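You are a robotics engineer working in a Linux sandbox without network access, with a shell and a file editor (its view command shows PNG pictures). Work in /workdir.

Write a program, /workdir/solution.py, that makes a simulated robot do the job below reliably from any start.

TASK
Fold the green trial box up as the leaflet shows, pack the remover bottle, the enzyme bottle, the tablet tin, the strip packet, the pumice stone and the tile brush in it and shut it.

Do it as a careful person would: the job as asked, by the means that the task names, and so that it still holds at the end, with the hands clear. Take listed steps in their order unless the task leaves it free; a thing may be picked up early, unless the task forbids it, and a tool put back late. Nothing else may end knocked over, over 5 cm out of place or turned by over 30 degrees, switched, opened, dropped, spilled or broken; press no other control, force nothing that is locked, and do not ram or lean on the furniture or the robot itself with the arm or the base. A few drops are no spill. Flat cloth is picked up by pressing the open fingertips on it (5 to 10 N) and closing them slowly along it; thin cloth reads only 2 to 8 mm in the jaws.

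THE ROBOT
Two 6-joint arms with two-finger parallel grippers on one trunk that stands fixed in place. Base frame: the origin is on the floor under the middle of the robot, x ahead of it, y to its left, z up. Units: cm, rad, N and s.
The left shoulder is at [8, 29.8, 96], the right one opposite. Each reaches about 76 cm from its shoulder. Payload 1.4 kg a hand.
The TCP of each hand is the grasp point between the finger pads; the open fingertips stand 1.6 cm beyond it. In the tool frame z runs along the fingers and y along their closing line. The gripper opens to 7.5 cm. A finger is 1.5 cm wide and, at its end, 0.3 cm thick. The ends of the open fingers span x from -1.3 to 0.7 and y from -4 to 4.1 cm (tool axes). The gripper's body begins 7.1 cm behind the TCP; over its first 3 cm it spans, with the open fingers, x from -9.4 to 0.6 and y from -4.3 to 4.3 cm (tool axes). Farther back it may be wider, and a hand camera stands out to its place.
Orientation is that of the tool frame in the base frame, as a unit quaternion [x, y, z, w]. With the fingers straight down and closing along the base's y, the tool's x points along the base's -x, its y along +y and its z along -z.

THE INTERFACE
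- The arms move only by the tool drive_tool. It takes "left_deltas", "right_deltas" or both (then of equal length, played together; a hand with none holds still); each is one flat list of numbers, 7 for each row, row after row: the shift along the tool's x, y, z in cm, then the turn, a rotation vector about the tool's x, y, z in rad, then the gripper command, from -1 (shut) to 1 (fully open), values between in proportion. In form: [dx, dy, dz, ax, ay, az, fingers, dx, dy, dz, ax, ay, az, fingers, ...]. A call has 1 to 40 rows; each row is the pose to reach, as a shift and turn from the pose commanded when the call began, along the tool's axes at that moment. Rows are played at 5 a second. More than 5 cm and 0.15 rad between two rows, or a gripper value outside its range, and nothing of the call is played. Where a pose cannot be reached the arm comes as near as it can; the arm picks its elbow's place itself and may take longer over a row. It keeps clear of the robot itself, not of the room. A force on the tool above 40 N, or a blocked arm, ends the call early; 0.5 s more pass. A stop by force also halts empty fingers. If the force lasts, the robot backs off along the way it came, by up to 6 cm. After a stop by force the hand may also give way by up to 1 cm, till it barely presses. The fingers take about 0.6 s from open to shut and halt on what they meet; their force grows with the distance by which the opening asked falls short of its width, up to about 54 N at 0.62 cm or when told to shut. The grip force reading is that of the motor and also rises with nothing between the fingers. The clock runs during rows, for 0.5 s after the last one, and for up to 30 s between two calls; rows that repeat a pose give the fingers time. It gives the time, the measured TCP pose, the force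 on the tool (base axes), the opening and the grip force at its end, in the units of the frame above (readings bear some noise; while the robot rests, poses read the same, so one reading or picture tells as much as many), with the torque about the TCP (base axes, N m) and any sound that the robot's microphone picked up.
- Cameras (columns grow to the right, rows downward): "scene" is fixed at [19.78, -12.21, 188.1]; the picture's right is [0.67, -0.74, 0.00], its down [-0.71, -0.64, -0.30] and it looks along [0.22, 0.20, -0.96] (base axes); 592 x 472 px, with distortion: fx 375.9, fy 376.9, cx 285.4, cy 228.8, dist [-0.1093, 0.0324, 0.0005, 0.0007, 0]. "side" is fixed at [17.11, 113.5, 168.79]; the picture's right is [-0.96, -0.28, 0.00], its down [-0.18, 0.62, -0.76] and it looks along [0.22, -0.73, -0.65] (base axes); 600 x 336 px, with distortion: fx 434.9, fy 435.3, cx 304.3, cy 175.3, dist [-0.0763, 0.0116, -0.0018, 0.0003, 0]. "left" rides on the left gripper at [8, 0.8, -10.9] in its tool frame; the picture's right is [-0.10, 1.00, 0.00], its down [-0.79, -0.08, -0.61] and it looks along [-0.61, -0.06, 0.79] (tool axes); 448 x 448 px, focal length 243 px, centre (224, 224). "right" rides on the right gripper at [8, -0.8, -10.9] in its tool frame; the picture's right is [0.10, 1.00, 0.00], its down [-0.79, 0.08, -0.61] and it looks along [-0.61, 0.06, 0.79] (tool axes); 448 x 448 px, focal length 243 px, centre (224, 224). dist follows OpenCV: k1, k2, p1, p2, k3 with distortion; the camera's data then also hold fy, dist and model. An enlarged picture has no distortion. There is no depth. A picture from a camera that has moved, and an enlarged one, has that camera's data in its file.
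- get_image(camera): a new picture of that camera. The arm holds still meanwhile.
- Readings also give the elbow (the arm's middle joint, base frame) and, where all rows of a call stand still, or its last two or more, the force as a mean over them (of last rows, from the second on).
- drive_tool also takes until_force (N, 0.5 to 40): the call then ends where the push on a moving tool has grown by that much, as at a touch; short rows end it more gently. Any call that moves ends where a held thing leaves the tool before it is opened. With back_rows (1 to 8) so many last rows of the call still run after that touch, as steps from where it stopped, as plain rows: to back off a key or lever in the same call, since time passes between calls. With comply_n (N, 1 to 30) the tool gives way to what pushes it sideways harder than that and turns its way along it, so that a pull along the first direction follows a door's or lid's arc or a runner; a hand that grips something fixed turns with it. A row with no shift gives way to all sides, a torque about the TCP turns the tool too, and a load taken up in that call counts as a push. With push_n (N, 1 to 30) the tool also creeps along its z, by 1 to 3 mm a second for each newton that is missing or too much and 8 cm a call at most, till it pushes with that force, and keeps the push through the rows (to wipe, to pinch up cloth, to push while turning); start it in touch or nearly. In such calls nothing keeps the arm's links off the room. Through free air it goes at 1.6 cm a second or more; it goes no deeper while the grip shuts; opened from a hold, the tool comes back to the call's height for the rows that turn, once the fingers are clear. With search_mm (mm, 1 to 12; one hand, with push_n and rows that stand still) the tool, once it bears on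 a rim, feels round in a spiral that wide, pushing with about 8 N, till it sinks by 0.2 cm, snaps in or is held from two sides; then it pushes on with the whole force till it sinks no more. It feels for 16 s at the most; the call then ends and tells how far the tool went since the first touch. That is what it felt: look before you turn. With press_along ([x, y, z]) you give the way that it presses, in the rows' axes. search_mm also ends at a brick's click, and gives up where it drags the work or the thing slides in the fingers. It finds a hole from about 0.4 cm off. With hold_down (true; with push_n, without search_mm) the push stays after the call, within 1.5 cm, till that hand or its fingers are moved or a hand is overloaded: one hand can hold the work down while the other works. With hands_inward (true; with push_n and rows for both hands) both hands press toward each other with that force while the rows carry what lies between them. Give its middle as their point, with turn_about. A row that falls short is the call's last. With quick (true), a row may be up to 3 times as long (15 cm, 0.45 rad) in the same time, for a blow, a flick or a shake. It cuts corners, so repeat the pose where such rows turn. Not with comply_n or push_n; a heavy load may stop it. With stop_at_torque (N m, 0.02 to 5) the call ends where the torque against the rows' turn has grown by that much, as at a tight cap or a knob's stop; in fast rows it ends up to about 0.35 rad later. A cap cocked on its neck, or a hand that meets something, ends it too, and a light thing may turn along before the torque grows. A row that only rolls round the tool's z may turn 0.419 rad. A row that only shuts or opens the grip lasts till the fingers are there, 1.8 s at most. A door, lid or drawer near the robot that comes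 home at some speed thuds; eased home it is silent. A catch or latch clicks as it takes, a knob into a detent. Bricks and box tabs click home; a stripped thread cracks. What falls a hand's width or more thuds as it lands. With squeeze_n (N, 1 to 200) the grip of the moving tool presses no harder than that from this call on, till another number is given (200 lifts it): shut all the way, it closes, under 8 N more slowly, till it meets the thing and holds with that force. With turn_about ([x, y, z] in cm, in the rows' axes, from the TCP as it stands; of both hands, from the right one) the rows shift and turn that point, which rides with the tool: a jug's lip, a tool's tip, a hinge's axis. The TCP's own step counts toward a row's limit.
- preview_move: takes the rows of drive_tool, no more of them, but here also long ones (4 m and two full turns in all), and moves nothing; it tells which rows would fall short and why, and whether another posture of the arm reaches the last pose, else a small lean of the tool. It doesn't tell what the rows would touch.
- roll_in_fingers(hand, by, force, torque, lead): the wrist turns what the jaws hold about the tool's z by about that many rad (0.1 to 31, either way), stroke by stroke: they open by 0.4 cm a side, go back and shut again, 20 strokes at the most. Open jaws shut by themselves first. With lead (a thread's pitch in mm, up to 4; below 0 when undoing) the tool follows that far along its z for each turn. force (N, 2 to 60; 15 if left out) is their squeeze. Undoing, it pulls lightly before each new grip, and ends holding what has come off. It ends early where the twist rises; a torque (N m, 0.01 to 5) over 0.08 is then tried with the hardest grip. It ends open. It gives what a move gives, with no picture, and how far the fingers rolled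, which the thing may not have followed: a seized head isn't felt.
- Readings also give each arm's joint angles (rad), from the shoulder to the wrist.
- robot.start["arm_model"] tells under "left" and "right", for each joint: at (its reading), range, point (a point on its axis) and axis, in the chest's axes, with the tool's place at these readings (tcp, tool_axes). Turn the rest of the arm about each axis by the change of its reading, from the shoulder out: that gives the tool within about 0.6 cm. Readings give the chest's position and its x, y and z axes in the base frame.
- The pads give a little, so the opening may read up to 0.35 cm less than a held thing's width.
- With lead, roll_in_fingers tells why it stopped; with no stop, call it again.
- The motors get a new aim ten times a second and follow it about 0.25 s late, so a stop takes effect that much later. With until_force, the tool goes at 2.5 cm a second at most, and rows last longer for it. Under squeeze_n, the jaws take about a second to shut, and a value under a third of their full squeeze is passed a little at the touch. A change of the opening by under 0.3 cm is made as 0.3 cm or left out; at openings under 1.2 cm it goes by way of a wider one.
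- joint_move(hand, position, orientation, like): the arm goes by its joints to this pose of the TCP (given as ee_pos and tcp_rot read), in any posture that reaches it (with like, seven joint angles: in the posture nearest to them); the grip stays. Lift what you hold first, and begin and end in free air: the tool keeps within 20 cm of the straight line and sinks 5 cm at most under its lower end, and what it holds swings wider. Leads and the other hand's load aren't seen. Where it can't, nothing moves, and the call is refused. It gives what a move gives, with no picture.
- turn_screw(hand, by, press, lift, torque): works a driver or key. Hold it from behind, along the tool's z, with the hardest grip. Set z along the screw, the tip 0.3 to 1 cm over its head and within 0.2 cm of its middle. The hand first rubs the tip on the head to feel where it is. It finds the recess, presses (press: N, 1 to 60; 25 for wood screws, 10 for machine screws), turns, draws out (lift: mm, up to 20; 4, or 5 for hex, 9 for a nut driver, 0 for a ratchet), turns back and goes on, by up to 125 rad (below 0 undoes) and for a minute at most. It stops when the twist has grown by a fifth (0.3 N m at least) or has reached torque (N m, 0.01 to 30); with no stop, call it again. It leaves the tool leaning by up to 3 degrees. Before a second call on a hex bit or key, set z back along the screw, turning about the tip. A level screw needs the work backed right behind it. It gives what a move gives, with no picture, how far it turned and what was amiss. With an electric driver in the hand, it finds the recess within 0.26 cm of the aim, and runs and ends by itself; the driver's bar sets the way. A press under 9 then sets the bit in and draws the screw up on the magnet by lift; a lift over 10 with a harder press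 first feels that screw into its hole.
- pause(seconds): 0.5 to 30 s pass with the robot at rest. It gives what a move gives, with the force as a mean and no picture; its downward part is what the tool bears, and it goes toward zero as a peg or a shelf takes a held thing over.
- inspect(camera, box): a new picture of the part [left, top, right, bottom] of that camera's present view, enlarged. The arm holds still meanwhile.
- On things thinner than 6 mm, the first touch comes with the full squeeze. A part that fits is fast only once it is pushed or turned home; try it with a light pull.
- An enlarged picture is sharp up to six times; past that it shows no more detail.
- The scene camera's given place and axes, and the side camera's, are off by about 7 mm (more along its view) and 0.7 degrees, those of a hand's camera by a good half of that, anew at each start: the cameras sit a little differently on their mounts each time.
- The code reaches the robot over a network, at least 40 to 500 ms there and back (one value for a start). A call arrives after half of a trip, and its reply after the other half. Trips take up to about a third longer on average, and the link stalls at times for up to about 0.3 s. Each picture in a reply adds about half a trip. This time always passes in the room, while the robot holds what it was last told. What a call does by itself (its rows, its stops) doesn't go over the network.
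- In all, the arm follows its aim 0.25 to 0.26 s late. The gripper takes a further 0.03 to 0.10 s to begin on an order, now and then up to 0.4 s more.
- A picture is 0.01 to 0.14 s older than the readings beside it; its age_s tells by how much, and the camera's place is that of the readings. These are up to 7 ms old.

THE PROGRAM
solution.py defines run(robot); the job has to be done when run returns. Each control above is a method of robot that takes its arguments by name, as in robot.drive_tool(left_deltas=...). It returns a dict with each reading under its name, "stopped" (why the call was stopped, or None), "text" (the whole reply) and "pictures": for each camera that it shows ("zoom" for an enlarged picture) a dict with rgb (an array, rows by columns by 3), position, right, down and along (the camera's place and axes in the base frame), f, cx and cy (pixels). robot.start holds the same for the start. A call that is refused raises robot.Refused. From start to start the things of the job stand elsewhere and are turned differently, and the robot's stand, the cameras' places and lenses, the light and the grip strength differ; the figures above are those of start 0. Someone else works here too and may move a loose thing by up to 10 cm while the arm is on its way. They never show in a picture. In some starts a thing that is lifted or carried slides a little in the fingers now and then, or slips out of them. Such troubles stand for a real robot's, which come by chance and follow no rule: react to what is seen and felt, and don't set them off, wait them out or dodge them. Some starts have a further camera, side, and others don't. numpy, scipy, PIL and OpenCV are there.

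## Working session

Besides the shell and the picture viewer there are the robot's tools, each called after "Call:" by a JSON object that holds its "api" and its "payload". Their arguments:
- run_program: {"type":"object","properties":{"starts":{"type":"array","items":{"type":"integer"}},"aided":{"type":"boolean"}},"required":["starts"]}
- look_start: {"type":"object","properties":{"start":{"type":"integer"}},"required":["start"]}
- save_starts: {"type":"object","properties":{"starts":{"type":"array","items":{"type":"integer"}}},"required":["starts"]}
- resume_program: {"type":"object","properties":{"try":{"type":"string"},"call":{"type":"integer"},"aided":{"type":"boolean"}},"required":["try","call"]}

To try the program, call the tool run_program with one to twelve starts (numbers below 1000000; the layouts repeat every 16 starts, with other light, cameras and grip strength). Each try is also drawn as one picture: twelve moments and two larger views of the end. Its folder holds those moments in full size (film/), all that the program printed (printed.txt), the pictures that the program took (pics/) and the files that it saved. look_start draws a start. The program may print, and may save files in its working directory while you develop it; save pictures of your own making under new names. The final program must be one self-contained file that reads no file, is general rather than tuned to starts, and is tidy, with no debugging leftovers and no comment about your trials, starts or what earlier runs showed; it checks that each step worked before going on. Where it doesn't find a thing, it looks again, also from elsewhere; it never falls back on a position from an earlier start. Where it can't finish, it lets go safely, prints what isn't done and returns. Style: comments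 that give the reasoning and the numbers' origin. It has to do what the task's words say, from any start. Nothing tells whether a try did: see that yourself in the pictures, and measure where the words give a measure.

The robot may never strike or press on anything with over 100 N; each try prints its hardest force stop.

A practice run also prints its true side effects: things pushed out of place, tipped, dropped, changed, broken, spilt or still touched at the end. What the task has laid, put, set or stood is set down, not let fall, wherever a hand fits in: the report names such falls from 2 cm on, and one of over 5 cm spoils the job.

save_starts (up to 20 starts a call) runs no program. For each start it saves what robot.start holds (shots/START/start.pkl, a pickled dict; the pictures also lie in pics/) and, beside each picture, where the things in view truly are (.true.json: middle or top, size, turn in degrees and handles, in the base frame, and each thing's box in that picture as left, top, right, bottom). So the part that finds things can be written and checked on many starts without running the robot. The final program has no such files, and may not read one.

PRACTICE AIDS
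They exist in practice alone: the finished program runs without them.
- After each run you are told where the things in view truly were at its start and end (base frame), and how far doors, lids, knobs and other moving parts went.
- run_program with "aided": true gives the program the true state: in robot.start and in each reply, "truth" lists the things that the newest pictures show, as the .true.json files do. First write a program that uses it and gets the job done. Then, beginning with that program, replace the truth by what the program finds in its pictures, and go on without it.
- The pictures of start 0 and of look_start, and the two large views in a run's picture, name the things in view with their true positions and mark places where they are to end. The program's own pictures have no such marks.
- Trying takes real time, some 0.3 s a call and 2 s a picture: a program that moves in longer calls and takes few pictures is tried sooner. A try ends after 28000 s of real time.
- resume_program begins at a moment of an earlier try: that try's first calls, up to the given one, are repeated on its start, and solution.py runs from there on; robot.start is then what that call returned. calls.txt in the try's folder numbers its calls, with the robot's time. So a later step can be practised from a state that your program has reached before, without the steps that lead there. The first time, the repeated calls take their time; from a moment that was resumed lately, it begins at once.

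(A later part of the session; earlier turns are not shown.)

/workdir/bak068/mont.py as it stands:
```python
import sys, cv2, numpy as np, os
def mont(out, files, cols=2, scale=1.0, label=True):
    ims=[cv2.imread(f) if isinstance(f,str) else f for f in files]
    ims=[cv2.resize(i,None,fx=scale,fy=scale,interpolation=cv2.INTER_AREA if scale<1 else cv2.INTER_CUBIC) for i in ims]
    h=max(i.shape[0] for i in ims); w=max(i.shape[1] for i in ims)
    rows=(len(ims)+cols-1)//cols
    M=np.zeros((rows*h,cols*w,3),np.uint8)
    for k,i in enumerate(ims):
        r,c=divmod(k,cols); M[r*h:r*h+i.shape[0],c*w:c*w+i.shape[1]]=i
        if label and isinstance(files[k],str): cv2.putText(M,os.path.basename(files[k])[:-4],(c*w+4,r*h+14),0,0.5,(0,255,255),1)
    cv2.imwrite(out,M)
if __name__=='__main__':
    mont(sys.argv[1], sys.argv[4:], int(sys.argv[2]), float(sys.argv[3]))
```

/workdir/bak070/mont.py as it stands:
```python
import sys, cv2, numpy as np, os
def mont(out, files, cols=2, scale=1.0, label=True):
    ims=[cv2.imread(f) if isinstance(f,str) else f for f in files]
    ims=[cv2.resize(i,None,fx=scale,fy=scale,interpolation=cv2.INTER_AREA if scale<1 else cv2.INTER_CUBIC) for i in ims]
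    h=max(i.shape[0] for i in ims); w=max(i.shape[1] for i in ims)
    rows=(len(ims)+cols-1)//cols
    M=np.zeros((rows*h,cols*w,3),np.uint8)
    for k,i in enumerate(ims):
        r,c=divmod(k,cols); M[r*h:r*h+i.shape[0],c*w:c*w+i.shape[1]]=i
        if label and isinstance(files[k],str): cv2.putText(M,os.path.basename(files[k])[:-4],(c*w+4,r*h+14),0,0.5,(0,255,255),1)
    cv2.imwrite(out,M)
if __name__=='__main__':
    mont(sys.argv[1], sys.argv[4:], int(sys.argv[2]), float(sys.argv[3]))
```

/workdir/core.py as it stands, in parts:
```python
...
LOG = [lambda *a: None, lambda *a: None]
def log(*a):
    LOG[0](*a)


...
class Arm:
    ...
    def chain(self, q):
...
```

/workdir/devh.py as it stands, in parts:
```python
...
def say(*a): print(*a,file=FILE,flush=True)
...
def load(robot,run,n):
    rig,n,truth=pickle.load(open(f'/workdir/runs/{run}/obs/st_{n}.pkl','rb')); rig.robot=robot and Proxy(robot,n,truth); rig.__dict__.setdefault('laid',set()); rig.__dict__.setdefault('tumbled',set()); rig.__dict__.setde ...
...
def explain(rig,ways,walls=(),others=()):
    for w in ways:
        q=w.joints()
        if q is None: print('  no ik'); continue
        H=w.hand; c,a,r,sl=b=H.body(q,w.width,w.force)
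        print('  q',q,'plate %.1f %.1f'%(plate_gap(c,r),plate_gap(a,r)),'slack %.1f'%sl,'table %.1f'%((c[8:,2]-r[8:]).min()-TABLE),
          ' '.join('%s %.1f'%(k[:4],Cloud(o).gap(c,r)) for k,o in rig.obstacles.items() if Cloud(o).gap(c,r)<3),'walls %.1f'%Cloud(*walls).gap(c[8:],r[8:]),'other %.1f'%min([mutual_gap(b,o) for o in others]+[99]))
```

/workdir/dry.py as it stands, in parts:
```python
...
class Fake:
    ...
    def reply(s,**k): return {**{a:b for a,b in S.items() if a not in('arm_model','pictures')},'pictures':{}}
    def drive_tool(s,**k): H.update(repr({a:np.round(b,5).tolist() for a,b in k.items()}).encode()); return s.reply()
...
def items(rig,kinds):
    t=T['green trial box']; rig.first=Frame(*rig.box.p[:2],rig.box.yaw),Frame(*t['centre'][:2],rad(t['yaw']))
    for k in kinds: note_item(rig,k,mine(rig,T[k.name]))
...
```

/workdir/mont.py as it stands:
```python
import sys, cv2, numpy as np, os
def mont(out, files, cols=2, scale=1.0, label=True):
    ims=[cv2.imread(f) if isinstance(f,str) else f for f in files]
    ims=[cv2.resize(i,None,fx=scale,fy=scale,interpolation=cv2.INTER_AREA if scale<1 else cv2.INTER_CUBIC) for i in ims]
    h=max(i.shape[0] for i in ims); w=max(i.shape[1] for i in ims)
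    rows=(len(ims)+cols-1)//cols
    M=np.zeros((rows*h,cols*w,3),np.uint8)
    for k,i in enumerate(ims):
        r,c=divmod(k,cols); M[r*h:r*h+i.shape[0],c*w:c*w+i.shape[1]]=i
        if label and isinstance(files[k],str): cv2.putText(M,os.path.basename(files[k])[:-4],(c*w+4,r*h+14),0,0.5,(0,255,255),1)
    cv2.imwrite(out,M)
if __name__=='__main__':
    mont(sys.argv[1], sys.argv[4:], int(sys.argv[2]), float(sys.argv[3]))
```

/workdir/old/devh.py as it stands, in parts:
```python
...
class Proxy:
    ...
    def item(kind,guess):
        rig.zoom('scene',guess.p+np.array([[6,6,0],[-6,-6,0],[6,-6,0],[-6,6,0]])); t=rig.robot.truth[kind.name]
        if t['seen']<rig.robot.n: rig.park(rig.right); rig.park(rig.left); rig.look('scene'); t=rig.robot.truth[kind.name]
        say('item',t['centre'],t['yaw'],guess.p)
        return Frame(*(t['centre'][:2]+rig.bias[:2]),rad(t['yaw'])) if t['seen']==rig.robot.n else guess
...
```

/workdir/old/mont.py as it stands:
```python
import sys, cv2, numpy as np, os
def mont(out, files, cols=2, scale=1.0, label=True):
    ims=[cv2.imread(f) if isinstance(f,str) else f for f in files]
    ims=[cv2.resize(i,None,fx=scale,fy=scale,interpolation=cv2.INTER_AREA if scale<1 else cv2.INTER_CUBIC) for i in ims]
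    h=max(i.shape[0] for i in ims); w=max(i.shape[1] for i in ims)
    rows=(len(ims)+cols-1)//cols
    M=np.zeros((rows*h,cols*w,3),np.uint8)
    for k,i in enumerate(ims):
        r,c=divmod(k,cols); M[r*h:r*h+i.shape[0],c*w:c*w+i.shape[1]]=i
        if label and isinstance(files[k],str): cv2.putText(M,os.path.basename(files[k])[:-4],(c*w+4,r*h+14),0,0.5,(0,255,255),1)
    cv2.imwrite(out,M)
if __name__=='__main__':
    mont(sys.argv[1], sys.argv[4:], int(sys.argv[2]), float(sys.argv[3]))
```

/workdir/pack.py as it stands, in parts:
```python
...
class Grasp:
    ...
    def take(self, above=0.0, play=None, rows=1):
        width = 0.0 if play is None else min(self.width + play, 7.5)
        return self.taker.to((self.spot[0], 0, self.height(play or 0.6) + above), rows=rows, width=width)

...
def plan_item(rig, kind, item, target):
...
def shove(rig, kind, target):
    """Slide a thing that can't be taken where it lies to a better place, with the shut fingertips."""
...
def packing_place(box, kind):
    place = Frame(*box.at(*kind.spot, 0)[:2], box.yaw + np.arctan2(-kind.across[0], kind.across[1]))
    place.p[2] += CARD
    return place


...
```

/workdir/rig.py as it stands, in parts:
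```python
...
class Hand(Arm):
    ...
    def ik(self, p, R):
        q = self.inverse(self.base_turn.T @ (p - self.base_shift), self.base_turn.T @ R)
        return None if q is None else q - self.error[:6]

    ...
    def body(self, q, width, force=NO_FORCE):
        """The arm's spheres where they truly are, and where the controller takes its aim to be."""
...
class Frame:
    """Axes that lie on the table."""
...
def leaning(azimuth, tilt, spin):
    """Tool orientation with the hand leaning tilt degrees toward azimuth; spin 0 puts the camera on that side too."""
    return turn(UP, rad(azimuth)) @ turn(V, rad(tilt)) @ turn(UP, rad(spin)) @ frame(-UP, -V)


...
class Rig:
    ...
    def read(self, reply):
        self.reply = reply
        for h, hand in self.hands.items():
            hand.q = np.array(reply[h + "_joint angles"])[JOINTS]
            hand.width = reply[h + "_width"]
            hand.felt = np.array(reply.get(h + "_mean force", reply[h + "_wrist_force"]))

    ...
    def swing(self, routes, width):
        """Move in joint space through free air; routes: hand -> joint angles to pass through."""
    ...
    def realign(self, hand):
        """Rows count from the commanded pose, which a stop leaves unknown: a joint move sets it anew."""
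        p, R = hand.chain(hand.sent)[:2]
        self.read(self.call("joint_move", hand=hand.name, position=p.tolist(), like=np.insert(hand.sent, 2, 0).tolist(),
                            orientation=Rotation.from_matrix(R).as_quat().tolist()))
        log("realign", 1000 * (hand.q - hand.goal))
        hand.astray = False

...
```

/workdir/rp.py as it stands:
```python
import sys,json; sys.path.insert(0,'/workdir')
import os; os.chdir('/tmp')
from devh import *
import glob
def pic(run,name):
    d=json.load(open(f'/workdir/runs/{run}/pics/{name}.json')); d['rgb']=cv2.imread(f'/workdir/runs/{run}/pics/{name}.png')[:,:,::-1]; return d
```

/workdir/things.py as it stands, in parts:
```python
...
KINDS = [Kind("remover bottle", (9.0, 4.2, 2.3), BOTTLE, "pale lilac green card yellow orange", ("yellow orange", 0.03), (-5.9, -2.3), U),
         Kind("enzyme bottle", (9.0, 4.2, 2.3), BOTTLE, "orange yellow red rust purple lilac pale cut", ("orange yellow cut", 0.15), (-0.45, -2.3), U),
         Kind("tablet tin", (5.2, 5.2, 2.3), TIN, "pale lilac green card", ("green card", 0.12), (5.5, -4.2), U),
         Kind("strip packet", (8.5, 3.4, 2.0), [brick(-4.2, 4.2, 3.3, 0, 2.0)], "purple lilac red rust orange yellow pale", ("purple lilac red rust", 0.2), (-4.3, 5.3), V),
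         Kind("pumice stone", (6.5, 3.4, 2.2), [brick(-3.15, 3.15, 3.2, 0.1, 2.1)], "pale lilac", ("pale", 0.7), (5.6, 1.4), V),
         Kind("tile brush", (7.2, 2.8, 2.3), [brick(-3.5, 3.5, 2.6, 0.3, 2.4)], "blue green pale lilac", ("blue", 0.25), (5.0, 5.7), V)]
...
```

View /tmp/a.png

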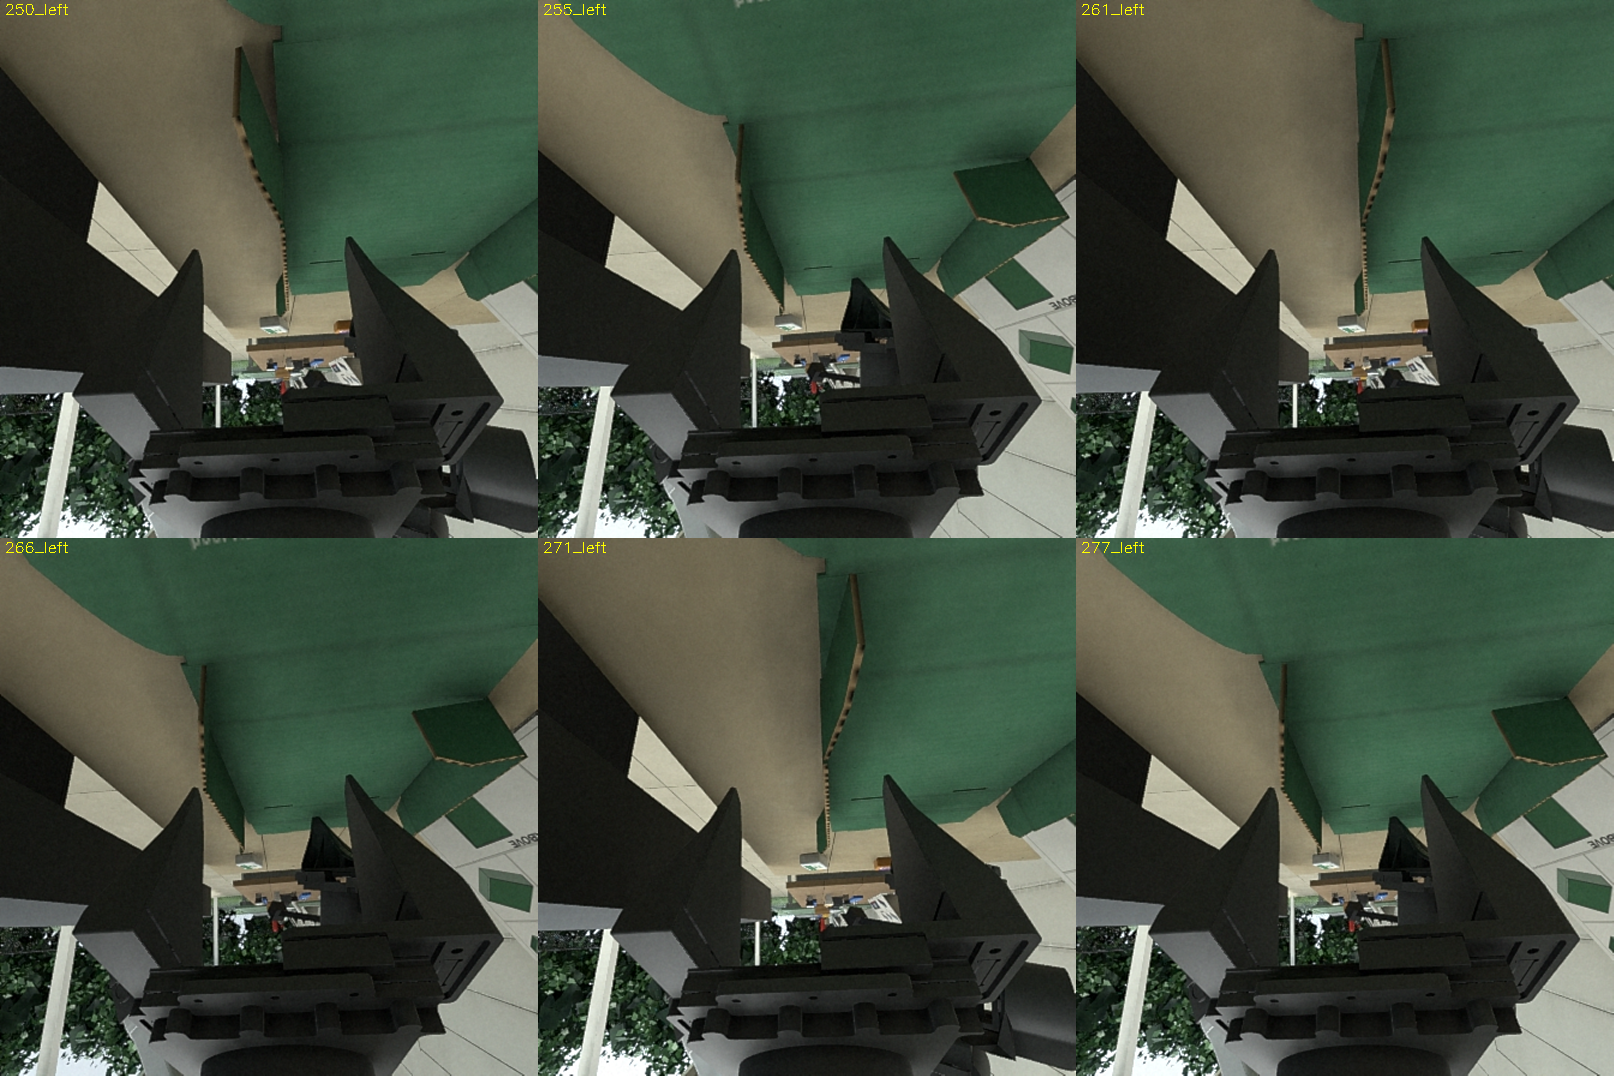

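```bash
cd /workdir; grep -n "STEP pack the pumice" -A12 runs/070_start137/log.txt | cut -c1-200 | head -16; grep -n "STEP pack the remover\|STEP put the remover" -A22 runs/070_start138/log.txt | cut -c1-220 | head -50
```

```text
302:STEP pack the pumice stone @409 t1131 22:15
303-PLAN take the pumice stone -7.7 0.1
304-grasp left [-0.67  0.25 -0.7 ] [-1.5   0.    1.14]
305-  item pumice stone 0.93 [-0.1  0.4] -1
306-  took 3.54 [ 0.07 -0.01  0.03] [-0.03  0.   -0.  ]
307-  observe 0 ['scene', 'left'] 71 [1.   0.83] [0.17 0.13] inf [ 0.02 -0.06] -0.1
308-  [417 t1151] est [40.05 -0.88] 10.3 {} err None TRUE 
309-  set 3.4 [-0.14  0.07  0.65] [-0.19  0.05 -0.  ] [-3.28  0.71  8.03]
310-  item pumice stone 0.87 [-0.85 -0.1 ] 0
311-  observe 0 ['scene', 'left'] 68 [1. 1.] [0.17 0.14] inf [0.2  0.04] 0.2
312-  [423 t1158] est [40.25 -0.84] 10.4 {} err None TRUE 
313-STEP pack the tile brush @423 t1158 22:16
314-PLAN take the tile brush -0.1 1.5
--
330:STEP pack the pumice stone @440 t1201 22:17
331-PLAN take the pumice stone -0.1 1.4
23:STEP put the remover bottle aside @63 t141 21:23
24-aside remover bottle [ 20.52 -25.15] [ 26. -45.]
25-PLAN take the remover bottle -6.9 0.0
26-grasp right [ 0.5   0.3  -0.81] [0.   0.   1.27]
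27-  item remover bottle 0.89 [0.2  0.25] 2
28-STOP None ["right hand out of reach, approached as far as the arm can: row 1 (row 1: the arm would meet the robot's body; short by 0.8 cm and 0.0 rad)"] [('left', array([-0.1,  0.1,  0.7]), np.float64(51.8), np.float6
29-STOP None ["right hand out of reach, approached as far as the arm can: row 1 (row 1: the arm would meet the robot's body; short by 0.5 cm and 0.017 rad)"] [('left', array([ 0.5, -0.7, -0.5]), np.float64(51.7), np.floa
30-  took 6.61 [-0.15  0.21  4.08] [ 0.25 -0.32 -0.  ]
31-PLAN take the remover bottle -7.5 0.0
32-grasp right [ 0.5   0.3  -0.81] [-1.5   0.    1.27]
33-  item remover bottle 0.91 [ 0.15 -0.  ] -1
34-STOP None ["right hand out of reach, approached as far as the arm can: row 2 (row 2: the arm would meet the robot's body; short by 1.1 cm and 0.017 rad)"] [('left', array([ 0.1, -0.2, -0.1]), np.float64(52.4), np.floa
35-  took 0.0 [0.02 0.   4.92] [ 0.38 -0.47 -0.  ]
36-PLAN take the remover bottle -8.2 -0.1
37-grasp right [ 0.5   0.3  -0.81] [-1.5   0.    1.27]
38-  item remover bottle 0.9 [-0.05 -0.03] 0
39-  took 0.0 [-0.04  0.01  4.93] [ 0.32 -0.21 -0.  ]
40-PLAN take the remover bottle -7.8 -0.0
41-grasp right [ 0.5   0.3  -0.81] [-1.5   0.    1.27]
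42-  item remover bottle 0.91 [0.02 0.03] -1
43-  took 0.0 [0.06 0.31 4.92] [ 0.4  -0.15 -0.  ]
44-Trouble while trying to put the remover bottle aside: the remover bottle can't be taken
45-TROUBLE the remover bottle can't be taken
--
50:STEP put the remover bottle aside @87 t234 21:26
51-aside remover bottle [ 20.23 -24.87] [ 26. -45.]
52-PLAN take the remover bottle -8.6 -0.1
53-grasp right [ 0.5   0.3  -0.81] [-1.5   0.    1.27]
54-STOP None ["right hand out of reach, approached as far as the arm can: row 28 (row 28: the arm would meet the robot's body; short by 0.3 cm and 0.017 rad)"] [('left', array([ 1. ,  0.2, -0.3]), np.float64(51.9), np.fl
55-  item remover bottle 0.9 [-0.15 -0.  ] 1
56-  took 4.45 [-0.03 -0.04  0.05] [ 0.28 -0.3  -0.  ]
57-realign [ 1.12 13.63  3.05  5.48 13.8   5.26]
58-  set 4.26 [-0.13  0.19 -0.41] [ 0.43 -0.41 -0.  ] [-2.86 -0.58 10.79]
59-  item remover bottle 0.93 [ 0.17 -0.17] -1
60-  observe 0 ['scene', 'right'] 242 [1.   0.93] [0.08 0.09] inf [0.1  0.02] 0.2
61-  [100 t275] est [35.18 -3.15] -3.0 {} err None TRUE 
62-STEP put the enzyme bottle aside @100 t275 21:29
63-aside enzyme bottle [ 29.32 -32.53] [ 39.18 -48.  ]
64-PLAN take the enzyme bottle 0.0 4.9
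65-grasp right [ 0.  0. -1.] [0.  0.  0.7]
66-  item enzyme bottle 0.86 [ 0.1 -0. ] -2
67-  took 4.18 [-0.04  0.18 -0.23] [ 0.35 -0.2  -0.  ]
68-  set 4.18 [ 0.    0.19 -0.29] [ 0.12 -0.28 -0.  ] [-0.58  0.59  4.58]
69-  item enzyme bottle 0.86 [ 0.15 -0.1 ] -1
70-  observe 0 ['scene'] 212 [1.] [0.07 0.1 ] inf [-0.1  -0.01] -0.2
71-  [111 t306] est [35.08 -3.16] -3.2 {} err None TRUE 
72-STEP put the tile brush aside @111 t306 21:30
--
298:STEP pack the remover bottle @385 t1150 22:03
299-PLAN take the remover bottle -0.1 1.6
```

```bash
cd /workdir; cat runs/071_start153/printed.txt | cut -c1-200; P=runs/071_start153/pics; ls $P | grep -v json | tail -40 | tr '\n' ' '; sed -n '/^class Arm/,/^def spheres/p' core.py | head -90
```

```text
Trouble while trying to roll the inner wall over: stopped in row 4 (right hand): the force on the tool passed its limit at 40 N (the readings are from after the stop); the commanded pose is now the me
Trouble while trying to fold the near wing: the fingers missed the card
Trouble while trying to pack the pumice stone: the left arm can't reach [72.7 24.3 76.8]
Trouble while trying to pack the pumice stone: the pumice stone can't be taken
Trouble while trying to pack the pumice stone: the left arm can't reach [75.9 23.2 77.6]
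Trouble while trying to pack the pumice stone: the left arm can't reach [74.8 19.1 79. ]
Beginning the stage again: couldn't pack the pumice stone
Trouble while trying to pack the pumice stone: the hands find no room to take the pumice stone
Trouble while trying to pack the pumice stone: the hands find no room to take the pumice stone
Trouble while trying to pack the pumice stone: the hands find no room to take the pumice stone
Trouble while trying to pack the pumice stone: the hands find no room to take the pumice stone
Stopped: couldn't pack the pumice stone. Not done: pack the things, shut the lid.
406_right.png 407_zoom.png 408_right.png 411_right.png 416_zoom.png 417_right.png 421_right.png 422_zoom.png 423_right.png 425_right.png 430_zoom.png 431_right.png 435_right.png 436_zoom.png 437_right.png 441_left.png 446_zoom.png 447_left.png 451_left.png 452_zoom.png 453_left.png 455_left.png 460_left.png 464_zoom.png 467_left.png 472_left.png 476_left.png 478_left.png 484_zoom.png 486_left.png 491_zoom.png 493_left.png 498_left.png 500_left.png 505_left.png 508_zoom.png 509_zoom.png 511_zoom.png 512_zoom.png 513_zoom.png class Arm:
    def __init__(self, model, chest):
        self.at = np.array(model["at"])[JOINTS]
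        self.limits = np.array(model["range"])[JOINTS]
        self.points = np.array(model["point"])[JOINTS] + chest
        self.axes = np.array([unit(model["axis"][j]) for j in JOINTS])
        self.tcp = np.array(model["tcp"]) + chest
        self.tool = Rotation.from_matrix(np.array(model["tool_axes"]).T).as_matrix()
        p, self.down, points, axes = self.chain(UPRIGHT)
        self.senses = np.sign((axes * [UP, V, V, V, U, UP]).sum(1))
        wrist = np.r_[points[5][:2], points[4][2]]
        self.wrist = self.down.T @ (wrist - p)
        self.links = np.diff([complex(x, z) for x, _, z in (*points[:4], wrist)])

    def chain(self, q):
        R, t, points, axes = np.eye(3), np.zeros(3), [], []
        for point, axis, angle in zip(self.points, self.axes, q - self.at):
            points.append(R @ point + t)
            axes.append(R @ axis)
            r = turn(axis, angle)
            t, R = t + R @ (point - r @ point), R @ r
        return R @ self.tcp + t, R @ self.tool, np.array(points), np.array(axes)

    def inverse(self, p, R):
        """Joint angles for a pose, elbow up (None: too far)."""
        x, y, z = p + R @ self.wrist - self.points[0]
        yaw = np.arctan2(y, x)
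        M = turn(UP, -yaw) @ R @ self.down.T
        pitch, spin = np.arctan2(M[0, 2], M[2, 2]), np.arctan2(M[1, 0], M[1, 1])
        roll = -np.arcsin(np.clip(M[1, 2], -1, 1))
        shoulder, upper, fore, last = self.links
        span = complex(np.hypot(x, y), z) - shoulder - last * np.exp(-1j * pitch)
        bend = (abs(span) ** 2 - abs(upper) ** 2 - abs(fore) ** 2) / (2 * abs(upper) * abs(fore))
        if abs(bend) > 1:
            return None
        elbow = np.angle(fore / upper) + np.arccos(bend)
        lift = np.angle((upper + fore * np.exp(-1j * elbow)) / span)
        return wrap(UPRIGHT + self.senses * [yaw, lift, elbow, pitch - lift - elbow, roll, spin])


HAND_SPHERES = np.array([(*p, 2.2) for p in np.linspace((8.85, 0, -12), (1.06, 0, -10.5), 4)]
                        + [(x, y, -6.3, 1.85) for x in (-8.85, -4.5, -0.2) for y in (-5.3, 0, 5.3)]
                        + [(-4.4, 0, z, 3.95) for z in (-11, -14, -17)])
FINGER_SPHERES = np.array([(-0.1, 0.15, 0.7, 0.7), (-0.4, 0.4, -1, 1), (-0.5, 0.9, -3, 1.2), (-3.3, 0.7, -3, 1.2)])
PLATE = np.array([-20, -42.1, 79.8]), np.array([15.7, 42.1, 85.0])


def spheres(chain, width):
```

```bash
cd /workdir; cat > /tmp/t2.py <<'EOF'
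import sys; sys.path.insert(0,'/workdir')
from rp import *
import pack
def dry(rig):
    rig.go=lambda w: print('go',w.hand.name,w.place,w.R[:,2]); rig.move=lambda *w,**k: print('move',[x.place for x in w])
core.LOG[0]=print
for run,n,k,tg in (('070_start137',409,4,None),('070_start138',63,0,Frame(26,-45,0))):
    rig=load(None,run,n); dry(rig); kind=KINDS[k]; item=rig.items[kind.name]
    print(run,item.p,np.degrees(item.yaw),rig.edge,rig.box.p, {k:v.p[:2] for k,v in rig.items.items()}, rig.obstacles['leaflet'][[0,44]])
    target=packing_place(rig.box,kind) if tg is None else Frame(*tg.p[:2],item.yaw)
    t=time.time(); c=plan_item(rig,kind,item,target); print(c.score,c.margin,time.time()-t)
    g,play=c.result; explain(rig,[g.take(0, play), g.take(), g.take(6, play)])
    t=time.time(); shove(rig,kind,target); print(rig.items[kind.name].p,time.time()-t)
EOF
python /tmp/t2.py
```

```text
070_start137 [72.69 25.42 74.  ] -145.0 25.0 [40.03 -0.82 74.  ] {'pumice stone': array([72.69, 25.42]), 'tile brush': array([59.02, 27.15]), 'remover bottle': array([34.63, -3.95]), 'enzyme bottle': array([39.7 , -3.45]), 'tablet tin': array([46.14, -4.07]), 'strip packet': array([34.98,  3.76])} [[ 73.8  -29.38  74.  ]
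 [ 69.2   14.38  74.  ]]
-7.681404648242894 0.13752639050006144 0.37752199172973633
  q [0.08 1.29 0.77 0.24 1.84 0.75] plate 20.3 19.8 slack 3.0 table 3.4 pumi 0.8 walls inf other 99.0
  q [0.08 1.3  0.77 0.24 1.84 0.75] plate 20.2 19.7 slack 3.1 table 3.1 pumi -0.4 walls inf other 99.0
  q [0.08 1.21 0.69 0.4  1.84 0.75] plate 21.3 20.9 slack 2.1 table 9.4  walls inf other 99.0
PLAN slide the pumice stone -7.1 -0.2
go left [77.53 25.42 79.8 ] [ 0.64 -0.37 -0.67]
move [array([77.53, 25.42, 74.8 ]), array([71.53, 25.42, 74.8 ]), array([72.53, 25.42, 79.8 ])]
[67.69 25.42 74.  ] 0.7297079563140869
070_start138 [ 20.52 -25.15  74.  ] 97.5 18.0 [35.09 -3.17 74.  ] {'strip packet': array([35.71, 50.56]), 'pumice stone': array([30.  , 43.36]), 'tile brush': array([49.01, 33.68]), 'remover bottle': array([ 20.52, -25.15]), 'enzyme bottle': array([ 29.32, -32.53]), 'tablet tin': array([ 58.27, -28.13])} [[ 52.5 -18.5  74. ]
 [ 52.5  25.5  74. ]]
-6.98172072899308 0.0027482795120085113 0.7281887531280518
  q [ 0.06  0.33  2.49  0.7   1.08 -1.66] plate 0.8 0.9 slack 0.0 table 4.5 remo 0.8 enzy 2.7 walls inf other 99.0
  q [ 0.06  0.34  2.49  0.68  1.08 -1.66] plate 0.8 0.9 slack 0.0 table 4.2 remo -0.3 enzy 2.5 walls inf other 99.0
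  q [ 0.06  0.11  2.42  0.99  1.08 -1.66] plate 1.2 1.3 slack 0.4 table 10.5  walls inf other 99.0
[ 20.52 -25.15  74.  ] 0.021465063095092773
```

```bash
cd /workdir; P=runs/071_start153/pics; python mont.py /tmp/a.png 5 0.75 $P/455_left.png $P/460_left.png $P/467_left.png $P/472_left.png $P/476_left.png $P/478_left.png $P/486_left.png $P/493_left.png $P/498_left.png $P/505_left.png; for n in 460 467 472 476 478 486 493 498 500 505; do cut -c1-200 $P/${n}_left.json | sed 's/"right.*"along"/along/' | cut -c1-80; echo; done | grep .; awk 'NR>=425 && NR<=490 {printf "%s:%s%.1f ", $1, substr($4,1,1), $2-p} {p=$2}' runs/071_start153/calls.txt
```

```text
{"position": [59.24, 18.06, 87.33], along: [0.869, 0.4162, -0.2676], "f": 243.3,
{"position": [61.94, 18.9, 85.63], along: [0.8848, 0.4591, -0.0803], "f": 243.3,
{"position": [58.91, 18.67, 87.54], along: [0.8884, 0.369, -0.2732], "f": 243.3,
{"position": [56.68, 26.65, 87.84], along: [0.9145, 0.3009, -0.2707], "f": 243.3
{"position": [61.47, 19.81, 85.68], along: [0.9266, 0.3684, -0.0755], "f": 243.3
{"position": [61.61, 19.11, 84.73], along: [0.923, 0.3746, -0.0881], "f": 243.3,
{"position": [59.68, 18.42, 85.51], along: [0.9666, 0.2448, -0.0769], "f": 243.3
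{"position": [59.32, 17.87, 85.21], along: [0.9592, 0.2693, -0.0855], "f": 243.3
{"position": [61.27, 14.37, 85.56], along: [0.9035, 0.4217, -0.077], "f": 243.3,
{"position": [61.27, 13.54, 85.24], along: [0.8885, 0.4504, -0.0879], "f": 243.3
425:d2.5 426:g0.0 427:d9.1 428:d5.0 429:d3.8 430:g0.0 431:d3.1 432:g0.0 433:d1.6 434:d4.9 435:d2.7 436:d2.8 437:d5.0 438:i0.0 439:d6.2 440:g0.0 441:d1.8 442:d3.2 443:d5.0 444:i0.0 445:d14.9 446:g0.1 447:d1.5 448:d4.8 449:d2.6 450:d2.2 451:g0.0 452:d2.6 453:g0.1 454:d1.6 455:d4.8 456:d2.6 457:d2.4 458:g0.1 459:d3.0 460:d5.2 461:i0.0 462:i15.4 463:i16.6 464:i17.4 465:i19.2 
```

View /tmp/a.png

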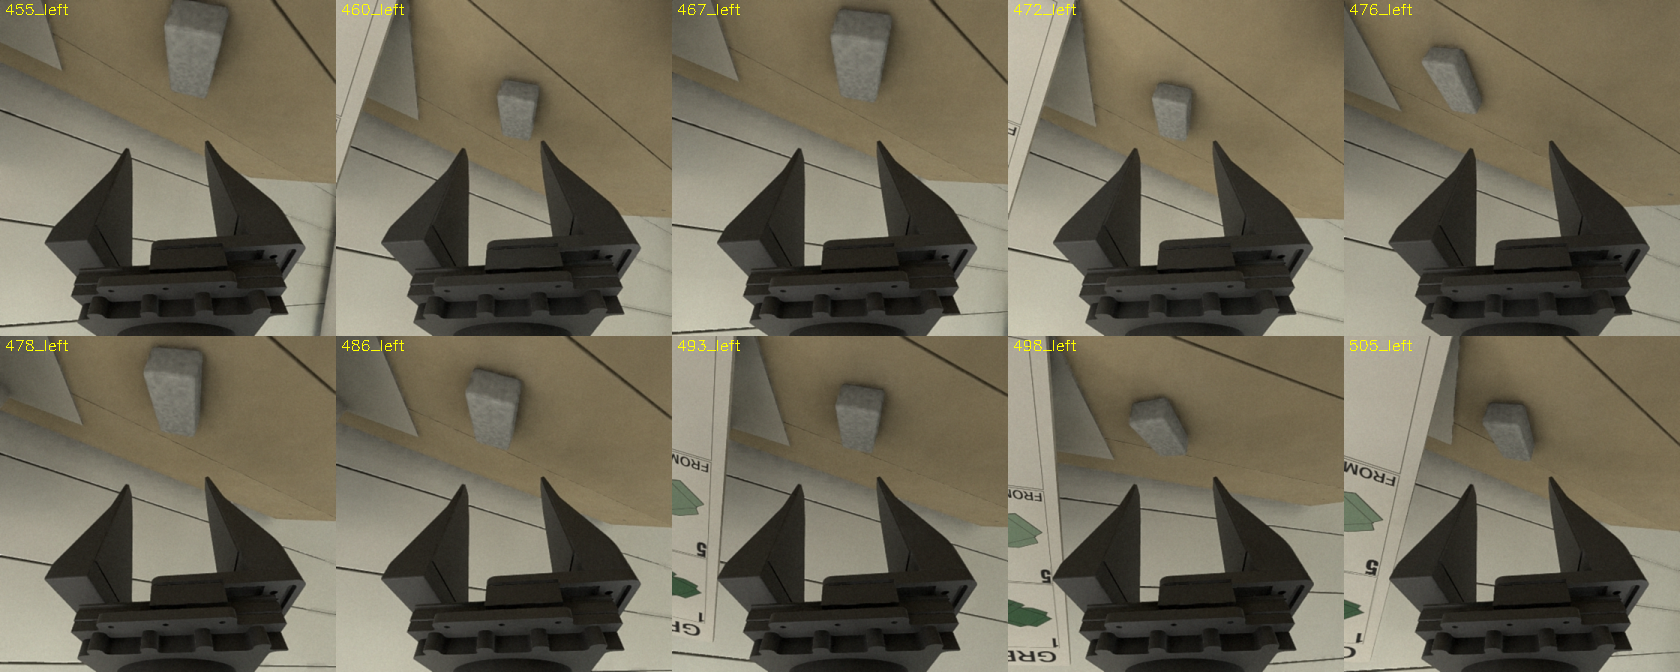

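```bash
cd /workdir; grep -A7 "PLAN slide" runs/06[5-9]*/log.txt runs/070*/log.txt | cut -c1-170 | head -40; echo; for r in runs/069_* runs/070_*; do awk -v r=$r '/^PLAN take/ {if ($(NF-1) < -2.5) {p=$0; getline g; getline a; getline b; print substr(r,6), p, "|", g, "|", substr(b,1,50)}}' $r/log.txt; done | cut -c1-190 | awk '{k=$1 $5; if (c[k]++<2) print}'
```

```text
runs/067_start9/log.txt:PLAN slide the tile brush -1.9 2.1
runs/067_start9/log.txt-PLAN take the tile brush -2.8 1.9
runs/067_start9/log.txt-grasp left [ 0.    0.34 -0.94] [0.   0.   1.03]
runs/067_start9/log.txt-  item tile brush 0.87 [-0.3  0.1] -2
runs/067_start9/log.txt-  [90] item err [ 0.01 -0.13] -1 z 75.1 tilt 0 in box [20.93  8.12]
runs/067_start9/log.txt-  took 2.98 [-0.01  0.27 -0.13] [-0.29  0.39 -0.  ]
runs/067_start9/log.txt-  set 2.98 [ 0.14 -0.23 -0.08] [-0.14  0.09 -0.  ] [ 0.34 -0.41  5.85]
runs/067_start9/log.txt-  item tile brush 0.87 [-0.24 -0.15] 2
--
runs/068_start0/log.txt:PLAN slide the tile brush -3.7 0.6
runs/068_start0/log.txt-PLAN take the tile brush -5.2 1.2
runs/068_start0/log.txt-grasp left [ 0.5   0.3  -0.81] [-1.5   0.    1.03]
runs/068_start0/log.txt-  item tile brush 0.18 [ 3.37 -2.27] -7
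runs/068_start0/log.txt-  [390] item err [3.77 0.71] 26 z 75.1 tilt 0 in box [39.7  39.89]
runs/068_start0/log.txt-  item tile brush 0.22 [ 5.82 -2.35] 176
runs/068_start0/log.txt-  [390] item err [ 1.67 -0.54] 29 z 75.1 tilt 0 in box [39.7  39.89]
runs/068_start0/log.txt-  seen scene tile brush 0.84 [70.07 44.31] -45
runs/068_start0/log.txt:PLAN slide the tile brush -4.9 0.2
runs/068_start0/log.txt-PLAN take the tile brush -3.8 1.5
runs/068_start0/log.txt-grasp left [ 0.5   0.3  -0.81] [0.   0.   1.03]
runs/068_start0/log.txt-  item tile brush 0.89 [-1.1 -0.7] 1
runs/068_start0/log.txt-  [396] item err [0.28 0.25] 0 z 75.1 tilt 0 in box [33.18 38.45]
runs/068_start0/log.txt-  took 2.98 [ 0.44  0.8  -0.12] [ 0.43  0.79 -0.  ]
runs/068_start0/log.txt-  observe 0 ['scene', 'left'] 55 [1. 1.] [0.17 0.16] inf [ 0.04 -0.1 ] 0.4
runs/068_start0/log.txt-  [402 t1116] est [39.28 -1.91] 10.9 {} err [-0.11 -0.38  0.83] TRUE back=30 far=89 fBE=84 fFE=90 fwing=88 nBE=83 top=81
--
runs/068_start15/log.txt:PLAN slide the tile brush -2.4 1.2
runs/068_start15/log.txt-PLAN take the tile brush -2.9 1.6
runs/068_start15/log.txt-grasp left [ 0.    0.34 -0.94] [0.   0.   1.03]
runs/068_start15/log.txt-  item tile brush 0.85 [-0.6  -0.02] 7
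runs/068_start15/log.txt-  [429] item err [0.01 0.09] 3 z 75.1 tilt 0 in box [29.29 16.86]
runs/068_start15/log.txt-  took 2.99 [0.08 0.12 0.11] [ 0.17  0.12 -0.  ]
runs/068_start15/log.txt-STOP stopped in row 7 (left hand): the held thing left the tool; the commanded pose is now the measured one [] [('left', array([ 0.02, -0.14, -0.
runs/068_start15/log.txt-Trouble while trying to pack the tile brush: stopped in row 7 (left hand): the held thing left the tool; the commanded pose is now the measured o
--
runs/068_start9/log.txt:PLAN slide the tile brush -1.9 2.1
runs/068_start9/log.txt-PLAN take the tile brush -2.8 2.7
runs/068_start9/log.txt-grasp left [ 0.    0.34 -0.94] [0.   0.   1.03]
runs/068_start9/log.txt-  item tile brush 0.84 [-0.07  0.59] -2
runs/068_start9/log.txt-  [90] item err [-0.15 -0.45] 1 z 75.1 tilt 0 in box [21.01  8.  ]

069_start112 PLAN take the remover bottle -2.7 0.2 | grasp right [ 0.  0. -1.] [0.  0.  0.7] |   took 4.16 [-0.03 -0.06 -0.12] [ 0.22  0.07 -0.  
069_start112 PLAN take the tablet tin -99 -99 | Trouble while trying to pack the tablet tin: the hands find no room to take the tablet tin |   observe 0 ['scene'] 89 [0.97] [0.17 0.24] inf [
069_start112 PLAN take the tablet tin -99 -99 | Trouble while trying to pack the tablet tin: the hands find no room to take the tablet tin |   observe 0 ['scene'] 83 [0.95] [0.18 0.25] inf [
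069_start115 PLAN take the remover bottle -2.8 0.1 | grasp right [ 0.  0. -1.] [0.  0.  0.7] |   took 4.18 [ 0.45  0.1  -0.15] [ 0.55  0.08 -0.  
069_start117 PLAN take the strip packet -4.0 0.5 | grasp left [-0.67 -0.13 -0.73] [0.   0.   0.75] |   took 3.49 [-0.14 -0.05 -0.03] [-0.29 -0.05 -0.  
069_start121 PLAN take the tile brush -12.1 -0.5 | grasp left [ 0.26  0.33 -0.91] [-1.5   0.    1.03] | PLAN slide the tile brush -2.0 1.4
069_start121 PLAN take the tile brush -2.8 3.0 | grasp left [ 0.    0.34 -0.94] [0.   0.   1.03] |   took 2.47 [-0.13  0.83  0.47] [-0.02 -1.41 -0.  
069_start121 PLAN take the pumice stone -7.7 0.1 | grasp left [-0.67  0.25 -0.7 ] [-1.5   0.    1.14] |   took 3.53 [-0.12  0.15  0.06] [ 0.09  0.15 -0.  
069_start122 PLAN take the remover bottle -7.7 -0.0 | grasp right [ 0.5   0.3  -0.81] [-1.5   0.    1.27] |   took 4.49 [-0.17  0.09 -0.09] [-0.1  -0.43 -0.  
069_start127 PLAN take the tile brush -12.4 -0.4 | grasp left [-0.67  0.25 -0.7 ] [-1.5   0.    1.03] |   item tile brush 0.7 [1.46 0.19] -5
070_start128 PLAN take the tablet tin -99 -99 | Trouble while trying to put the tablet tin aside: the hands find no room to take the tablet tin |   observe 0 ['scene'] 205 [0.96] [0.11 0.09]
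070_start128 PLAN take the tablet tin -99 -99 | Trouble while trying to put the tablet tin aside: the hands find no room to take the tablet tin |   observe 0 ['scene'] 205 [0.96] [0.11 0.09]
070_start133 PLAN take the strip packet -3.8 0.3 | grasp left [-0.67  0.   -0.74] [0.  0.  0.7] |   took 3.29 [0.59 0.07 0.13] [ 0.25  0.   -0.  ]
070_start136 PLAN take the tablet tin -2.6 1.1 | grasp right [ 0.5  -0.15 -0.85] [0.   0.   0.91] |   item tablet tin 0.97 [-6.5 -3. ] 0
070_start136 PLAN take the strip packet -3.2 1.1 | grasp left [-0.5   0.15 -0.85] [1.5  0.   0.75] |   took 3.35 [-0.02 -0.01  0.08] [-0.24 -0.06 -0.  
070_start137 PLAN take the tile brush -2.8 2.1 | grasp left [ 0.    0.34 -0.94] [0.   0.   1.03] |   took 2.96 [0.12 0.22 0.17] [-0.05  0.2  -0.  ]
070_start137 PLAN take the pumice stone -7.7 0.1 | grasp left [-0.67  0.25 -0.7 ] [-1.5   0.    1.14] |   took 3.54 [ 0.07 -0.01  0.03] [-0.03  0.   -0.  
070_start138 PLAN take the remover bottle -6.9 0.0 | grasp right [ 0.5   0.3  -0.81] [0.   0.   1.27] | STOP None ["right hand out of reach, approached as
070_start138 PLAN take the remover bottle -7.5 0.0 | grasp right [ 0.5   0.3  -0.81] [-1.5   0.    1.27] | STOP None ["right hand out of reach, approached as
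070_start140 PLAN take the pumice stone -3.0 0.3 | grasp left [ 0.26  0.   -0.97] [0.  0.  0.7] |   took 3.32 [-0.12 -0.11 -0.31] [ 0.18 -0.01 -0.  
070_start143 PLAN take the tile brush -10.5 -0.3 | grasp left [-0.67  0.25 -0.7 ] [0.   0.   1.03] |   took 2.97 [ 0.04 -0.33 -0.24] [-0.23  0.66 -0.  
070_start143 PLAN take the tile brush -3.0 1.8 | grasp left [ 0.    0.34 -0.94] [0.   0.   1.03] |   took 2.97 [ 0.1   0.22 -0.01] [-0.2   0.31 -0.  
```

```bash
cd /workdir
mkdir -p bak071; cp core.py vis.py rig.py calib.py things.py fold.py lid.py pack.py job.py comments.txt bak071/
cat > solution.py <<'EOF'
import sys; sys.path.insert(0,'/workdir')
from devh import *
@guard
def run(robot):
    rig=Rig(robot); h=rig.right
    def raw(rows,tag):
        p0,R0=h.chain(h.q)[:2]
        r=robot.drive_tool(right_deltas=[float(x) for d in rows for x in (*(R0.T@np.array(d)),0,0,0,1)]); t=rig.reply['t']; rig.read(r)
        say(tag,'dt %.1f'%(r['t']-t),'moved',h.chain(h.q)[0]-p0,'at',h.chain(h.q)[0],[f'{k}: {v}'[-75:] for k,v in r.items() if 'out of reach' in k],r['stopped'], 'slack %.1f'%h.body(h.q,7.5).slack)
    R=leaning(0,10,0)
    for tag,p,R,d in (('plate',[30,-28,84],leaning(0,5,90),[-3,1,0]),('stretch',[58,-40,100],leaning(180,20,0),[3,0,1])):
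        rig.swing({h:[h.ik(np.array(p,float),R)]},7.5); say(h.chain(h.q)[0],h.chain(h.sent)[0])
        d=np.array(d,float)
        raw([d*k for k in range(1,9)],tag)
        raw([d/2,d/2],'again')
        raw([d/2,d/2],'again')
        raw([[0,0,0]]*3,'rest')
        raw([-d,-2*d,-2*d],'back')
        h.sent=h.q.copy(); h.goal=h.q.copy(); rig.realign(h)
EOF
```

```text
(no output)
```

Call:
{"api": "run_program", "payload": {"starts": [0]}}

```text
start 0: the program ran to its end; ended at 13 s after 7 calls; force stops 0; side effects: none; picture: runs/072_start0/film.png
truly, at the start (base frame, cm): green trial box middle [41.0, 8.8, 74.1], turned -27.0 degrees; remover bottle middle [63.2, -25.5, 75.1], turned 8.0 degrees; green trial box inside top [41.0, 8.9, 74.3], turned -27.0 degrees; enzyme bottle middle [40.5, -22.9, 75.1], turned 1.0 degrees; tablet tin middle [70.9, -14.8, 75.1], turned -27.0 degrees; strip packet middle [32.8, 47.5, 75.0], turned 59.0 degrees; pumice stone middle [30.7, 33.3, 75.1], turned 21.0 degrees; tile brush middle [71.2, 42.6, 75.1], turned 166.0 degrees; green trial box left back ear middle [35.0, 25.1, 74.1], turned to 0.0 degrees (shut 90.0, open 0.0); green trial box left lid wing middle [41.3, 35.0, 74.1], turned to 0.0 degrees (shut 90.0, open 0.0); green trial box left side middle [29.6, 14.7, 74.1], turned to 0.0 degrees (shut 90.0, open 0.0); green trial box back wall middle [46.4, 19.3, 74.1], turned to -0.0 degrees (shut 90.0, open 0.0); green trial box lid middle [51.6, 29.3, 74.1], turned to 0.0 degrees (shut 90.0, open 0.0); green trial box left front ear middle [24.2, 4.2, 74.1], turned to -0.0 degrees (shut 90.0, open 0.0); green trial box lid flap middle [56.6, 38.9, 74.1], turned to 0.0 degrees (shut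 90.0, open 0.0); green trial box right back ear middle [57.7, 13.3, 74.1], turned to 0.0 degrees (shut 90.0, open 0.0)
truly, at the end (base frame, cm): green trial box middle [41.0, 8.8, 74.1], turned -27.0 degrees; remover bottle middle [63.2, -25.5, 75.1], turned 8.0 degrees; green trial box inside top [41.0, 8.9, 74.3], turned -27.0 degrees; enzyme bottle middle [40.5, -22.9, 75.1], turned 1.0 degrees; tablet tin middle [70.9, -14.8, 75.1], turned -27.0 degrees; strip packet middle [32.8, 47.5, 75.0], turned 59.0 degrees; pumice stone middle [30.7, 33.3, 75.1], turned 21.0 degrees; tile brush middle [71.2, 42.6, 75.1], turned 166.0 degrees; green trial box inner wall middle [32.8, -7.0, 74.1], turned to -0.0 degrees (shut 90.0, open 0.0); green trial box left back ear middle [35.0, 25.1, 74.1], turned to 0.0 degrees (shut 90.0, open 0.0); green trial box wall top middle [34.1, -4.4, 74.1], turned to -0.0 degrees (shut 90.0, open 0.0); green trial box left lid wing middle [41.3, 35.0, 74.1], turned to 0.0 degrees (shut 90.0, open 0.0); green trial box left side middle [29.6, 14.7, 74.1], turned to 0.0 degrees (shut 90.0, open 0.0); green trial box back wall middle [46.4, 19.3, 74.1], turned to -0.0 degrees (shut 90.0, open 0.0); green trial box front wall middle [35.5, -1.7, 74.1], turned to -0.0 degrees (shut 90.0, open 0.0); green trial box right front ear middle [46.9, -7.5, 74.1], turned to -0.0 degrees (shut 90.0, open 0.0)
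truly, parts that move: green trial box left back ear turns from 90 (shut) to 0 (open) degrees: 0 at the start, 0 to 0 on the way, 0 at the end; green trial box left lid wing turns from 90 (shut) to 0 (open) degrees: 0 at the start, 0 to 0 on the way, 0 at the end; green trial box left side turns from 90 (shut) to 0 (open) degrees: 0 at the start, 0 to 0 on the way, 0 at the end; green trial box back wall turns from 90 (shut) to 0 (open) degrees: -0 at the start, -0 to -0 on the way, -0 at the end; green trial box lid turns from 90 (shut) to 0 (open) degrees: 0 at the start, 0 to 0 on the way, 0 at the end; green trial box left front ear turns from 90 (shut) to 0 (open) degrees: -0 at the start, -0 to -0 on the way, -0 at the end; green trial box lid flap turns from 90 (shut) to 0 (open) degrees: 0 at the start, 0 to 0 on the way, 0 at the end; green trial box right back ear turns from 90 (shut) to 0 (open) degrees: 0 at the start, 0 to 0 on the way, 0 at the end
```

```bash
cd /workdir; cat runs/072_start0/log.txt | cut -c1-260
```

```text
began 00:27:56
[ 29.79 -27.98  83.75] [ 29.5  -27.5   83.23]
plate dt 1.4 moved [-8.25  2.86 -0.41] at [ 21.54 -25.12  83.34] ["3 (row 3: the arm would meet the robot's body; short by 0.6 cm and 0.0 rad)"] None slack -0.1
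again dt 1.1 moved [ 0.04 -0.   -0.  ] at [ 21.58 -25.12  83.34] ["1 (row 1: the arm would meet the robot's body; short by 1.6 cm and 0.0 rad)"] None slack -0.0
again dt 1.0 moved [0. 0. 0.] at [ 21.58 -25.12  83.34] ["1 (row 1: the arm would meet the robot's body; short by 1.6 cm and 0.0 rad)"] None slack -0.0
rest dt 1.5 moved [0. 0. 0.] at [ 21.58 -25.12  83.34] [] None slack -0.0
back dt 1.4 moved [ 5.2  -1.44 -0.16] at [ 26.79 -26.56  83.17] [] None slack 4.9
realign [ 2.  0.  0.  0.  0. -4.]
EXC ['run:12', 'swing:334'] TypeError("unsupported operand type(s) for -: 'NoneType' and 'float'")
took 21 s, cpu 1 calls,real,robot: {}
```

```bash
cd /workdir; cp final_071.py solution.py; cat ed.py; python - <<'EOF'
import re,glob,collections,numpy as np
S=collections.defaultdict(list)
for f in glob.glob('/workdir/runs/0[67][089]_start*/log.txt'):
    t=open(f).read().split('stage 1')[0]
    best={}
    for m in re.finditer(r'seen (\w+) (\w+ \w+) ([\d.]+)',t): best[m[2]]=(m[1],float(m[3]))
    for k,v in best.items(): S[k].append(v[1])
for k,v in S.items(): print(k,np.sort(v)[:10],np.median(v))
EOF
grep -n "" comments.txt | grep -n "send\|find_items\|look_round\|vacancy\|shove\|pick_up\|fold_ears\|fold_ear\|look_at_item\|confirm\|clear_way\|put_in" | cut -c1-330
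```

```text
def sub(f,*pairs):
    s=open(f).read()
    for a,b in pairs:
        assert s.count(a)==1,(f,a,s.count(a))
        s=s.replace(a,b)
    open(f,'w').write(s)
def between(f,a,b,new):
    s=open(f).read(); i=s.index(a); j=s.index(b,i) if b else len(s)
    open(f,'w').write(s[:i]+new+s[j:])
remover bottle [0.84 0.86 0.87 0.87 0.88 0.88 0.88 0.88 0.88 0.89] 0.9
enzyme bottle [0.75 0.75 0.77 0.77 0.77 0.77 0.78 0.78 0.78 0.79] 0.8
tablet tin [0.93 0.93 0.93 0.93 0.93 0.93 0.93 0.93 0.94 0.94] 0.94
strip packet [0.74 0.85 0.86 0.86 0.86 0.87 0.87 0.87 0.87 0.87] 0.89
pumice stone [0.85 0.89 0.9  0.9  0.93 0.93 0.93 0.94 0.94 0.94] 0.95
tile brush [0.83 0.85 0.85 0.86 0.87 0.9  0.9  0.9  0.9  0.9 ] 0.92
260:260:=fold_ear
366:366:=put_in
384:384:=clear_way
388:388:=fold_ears
```

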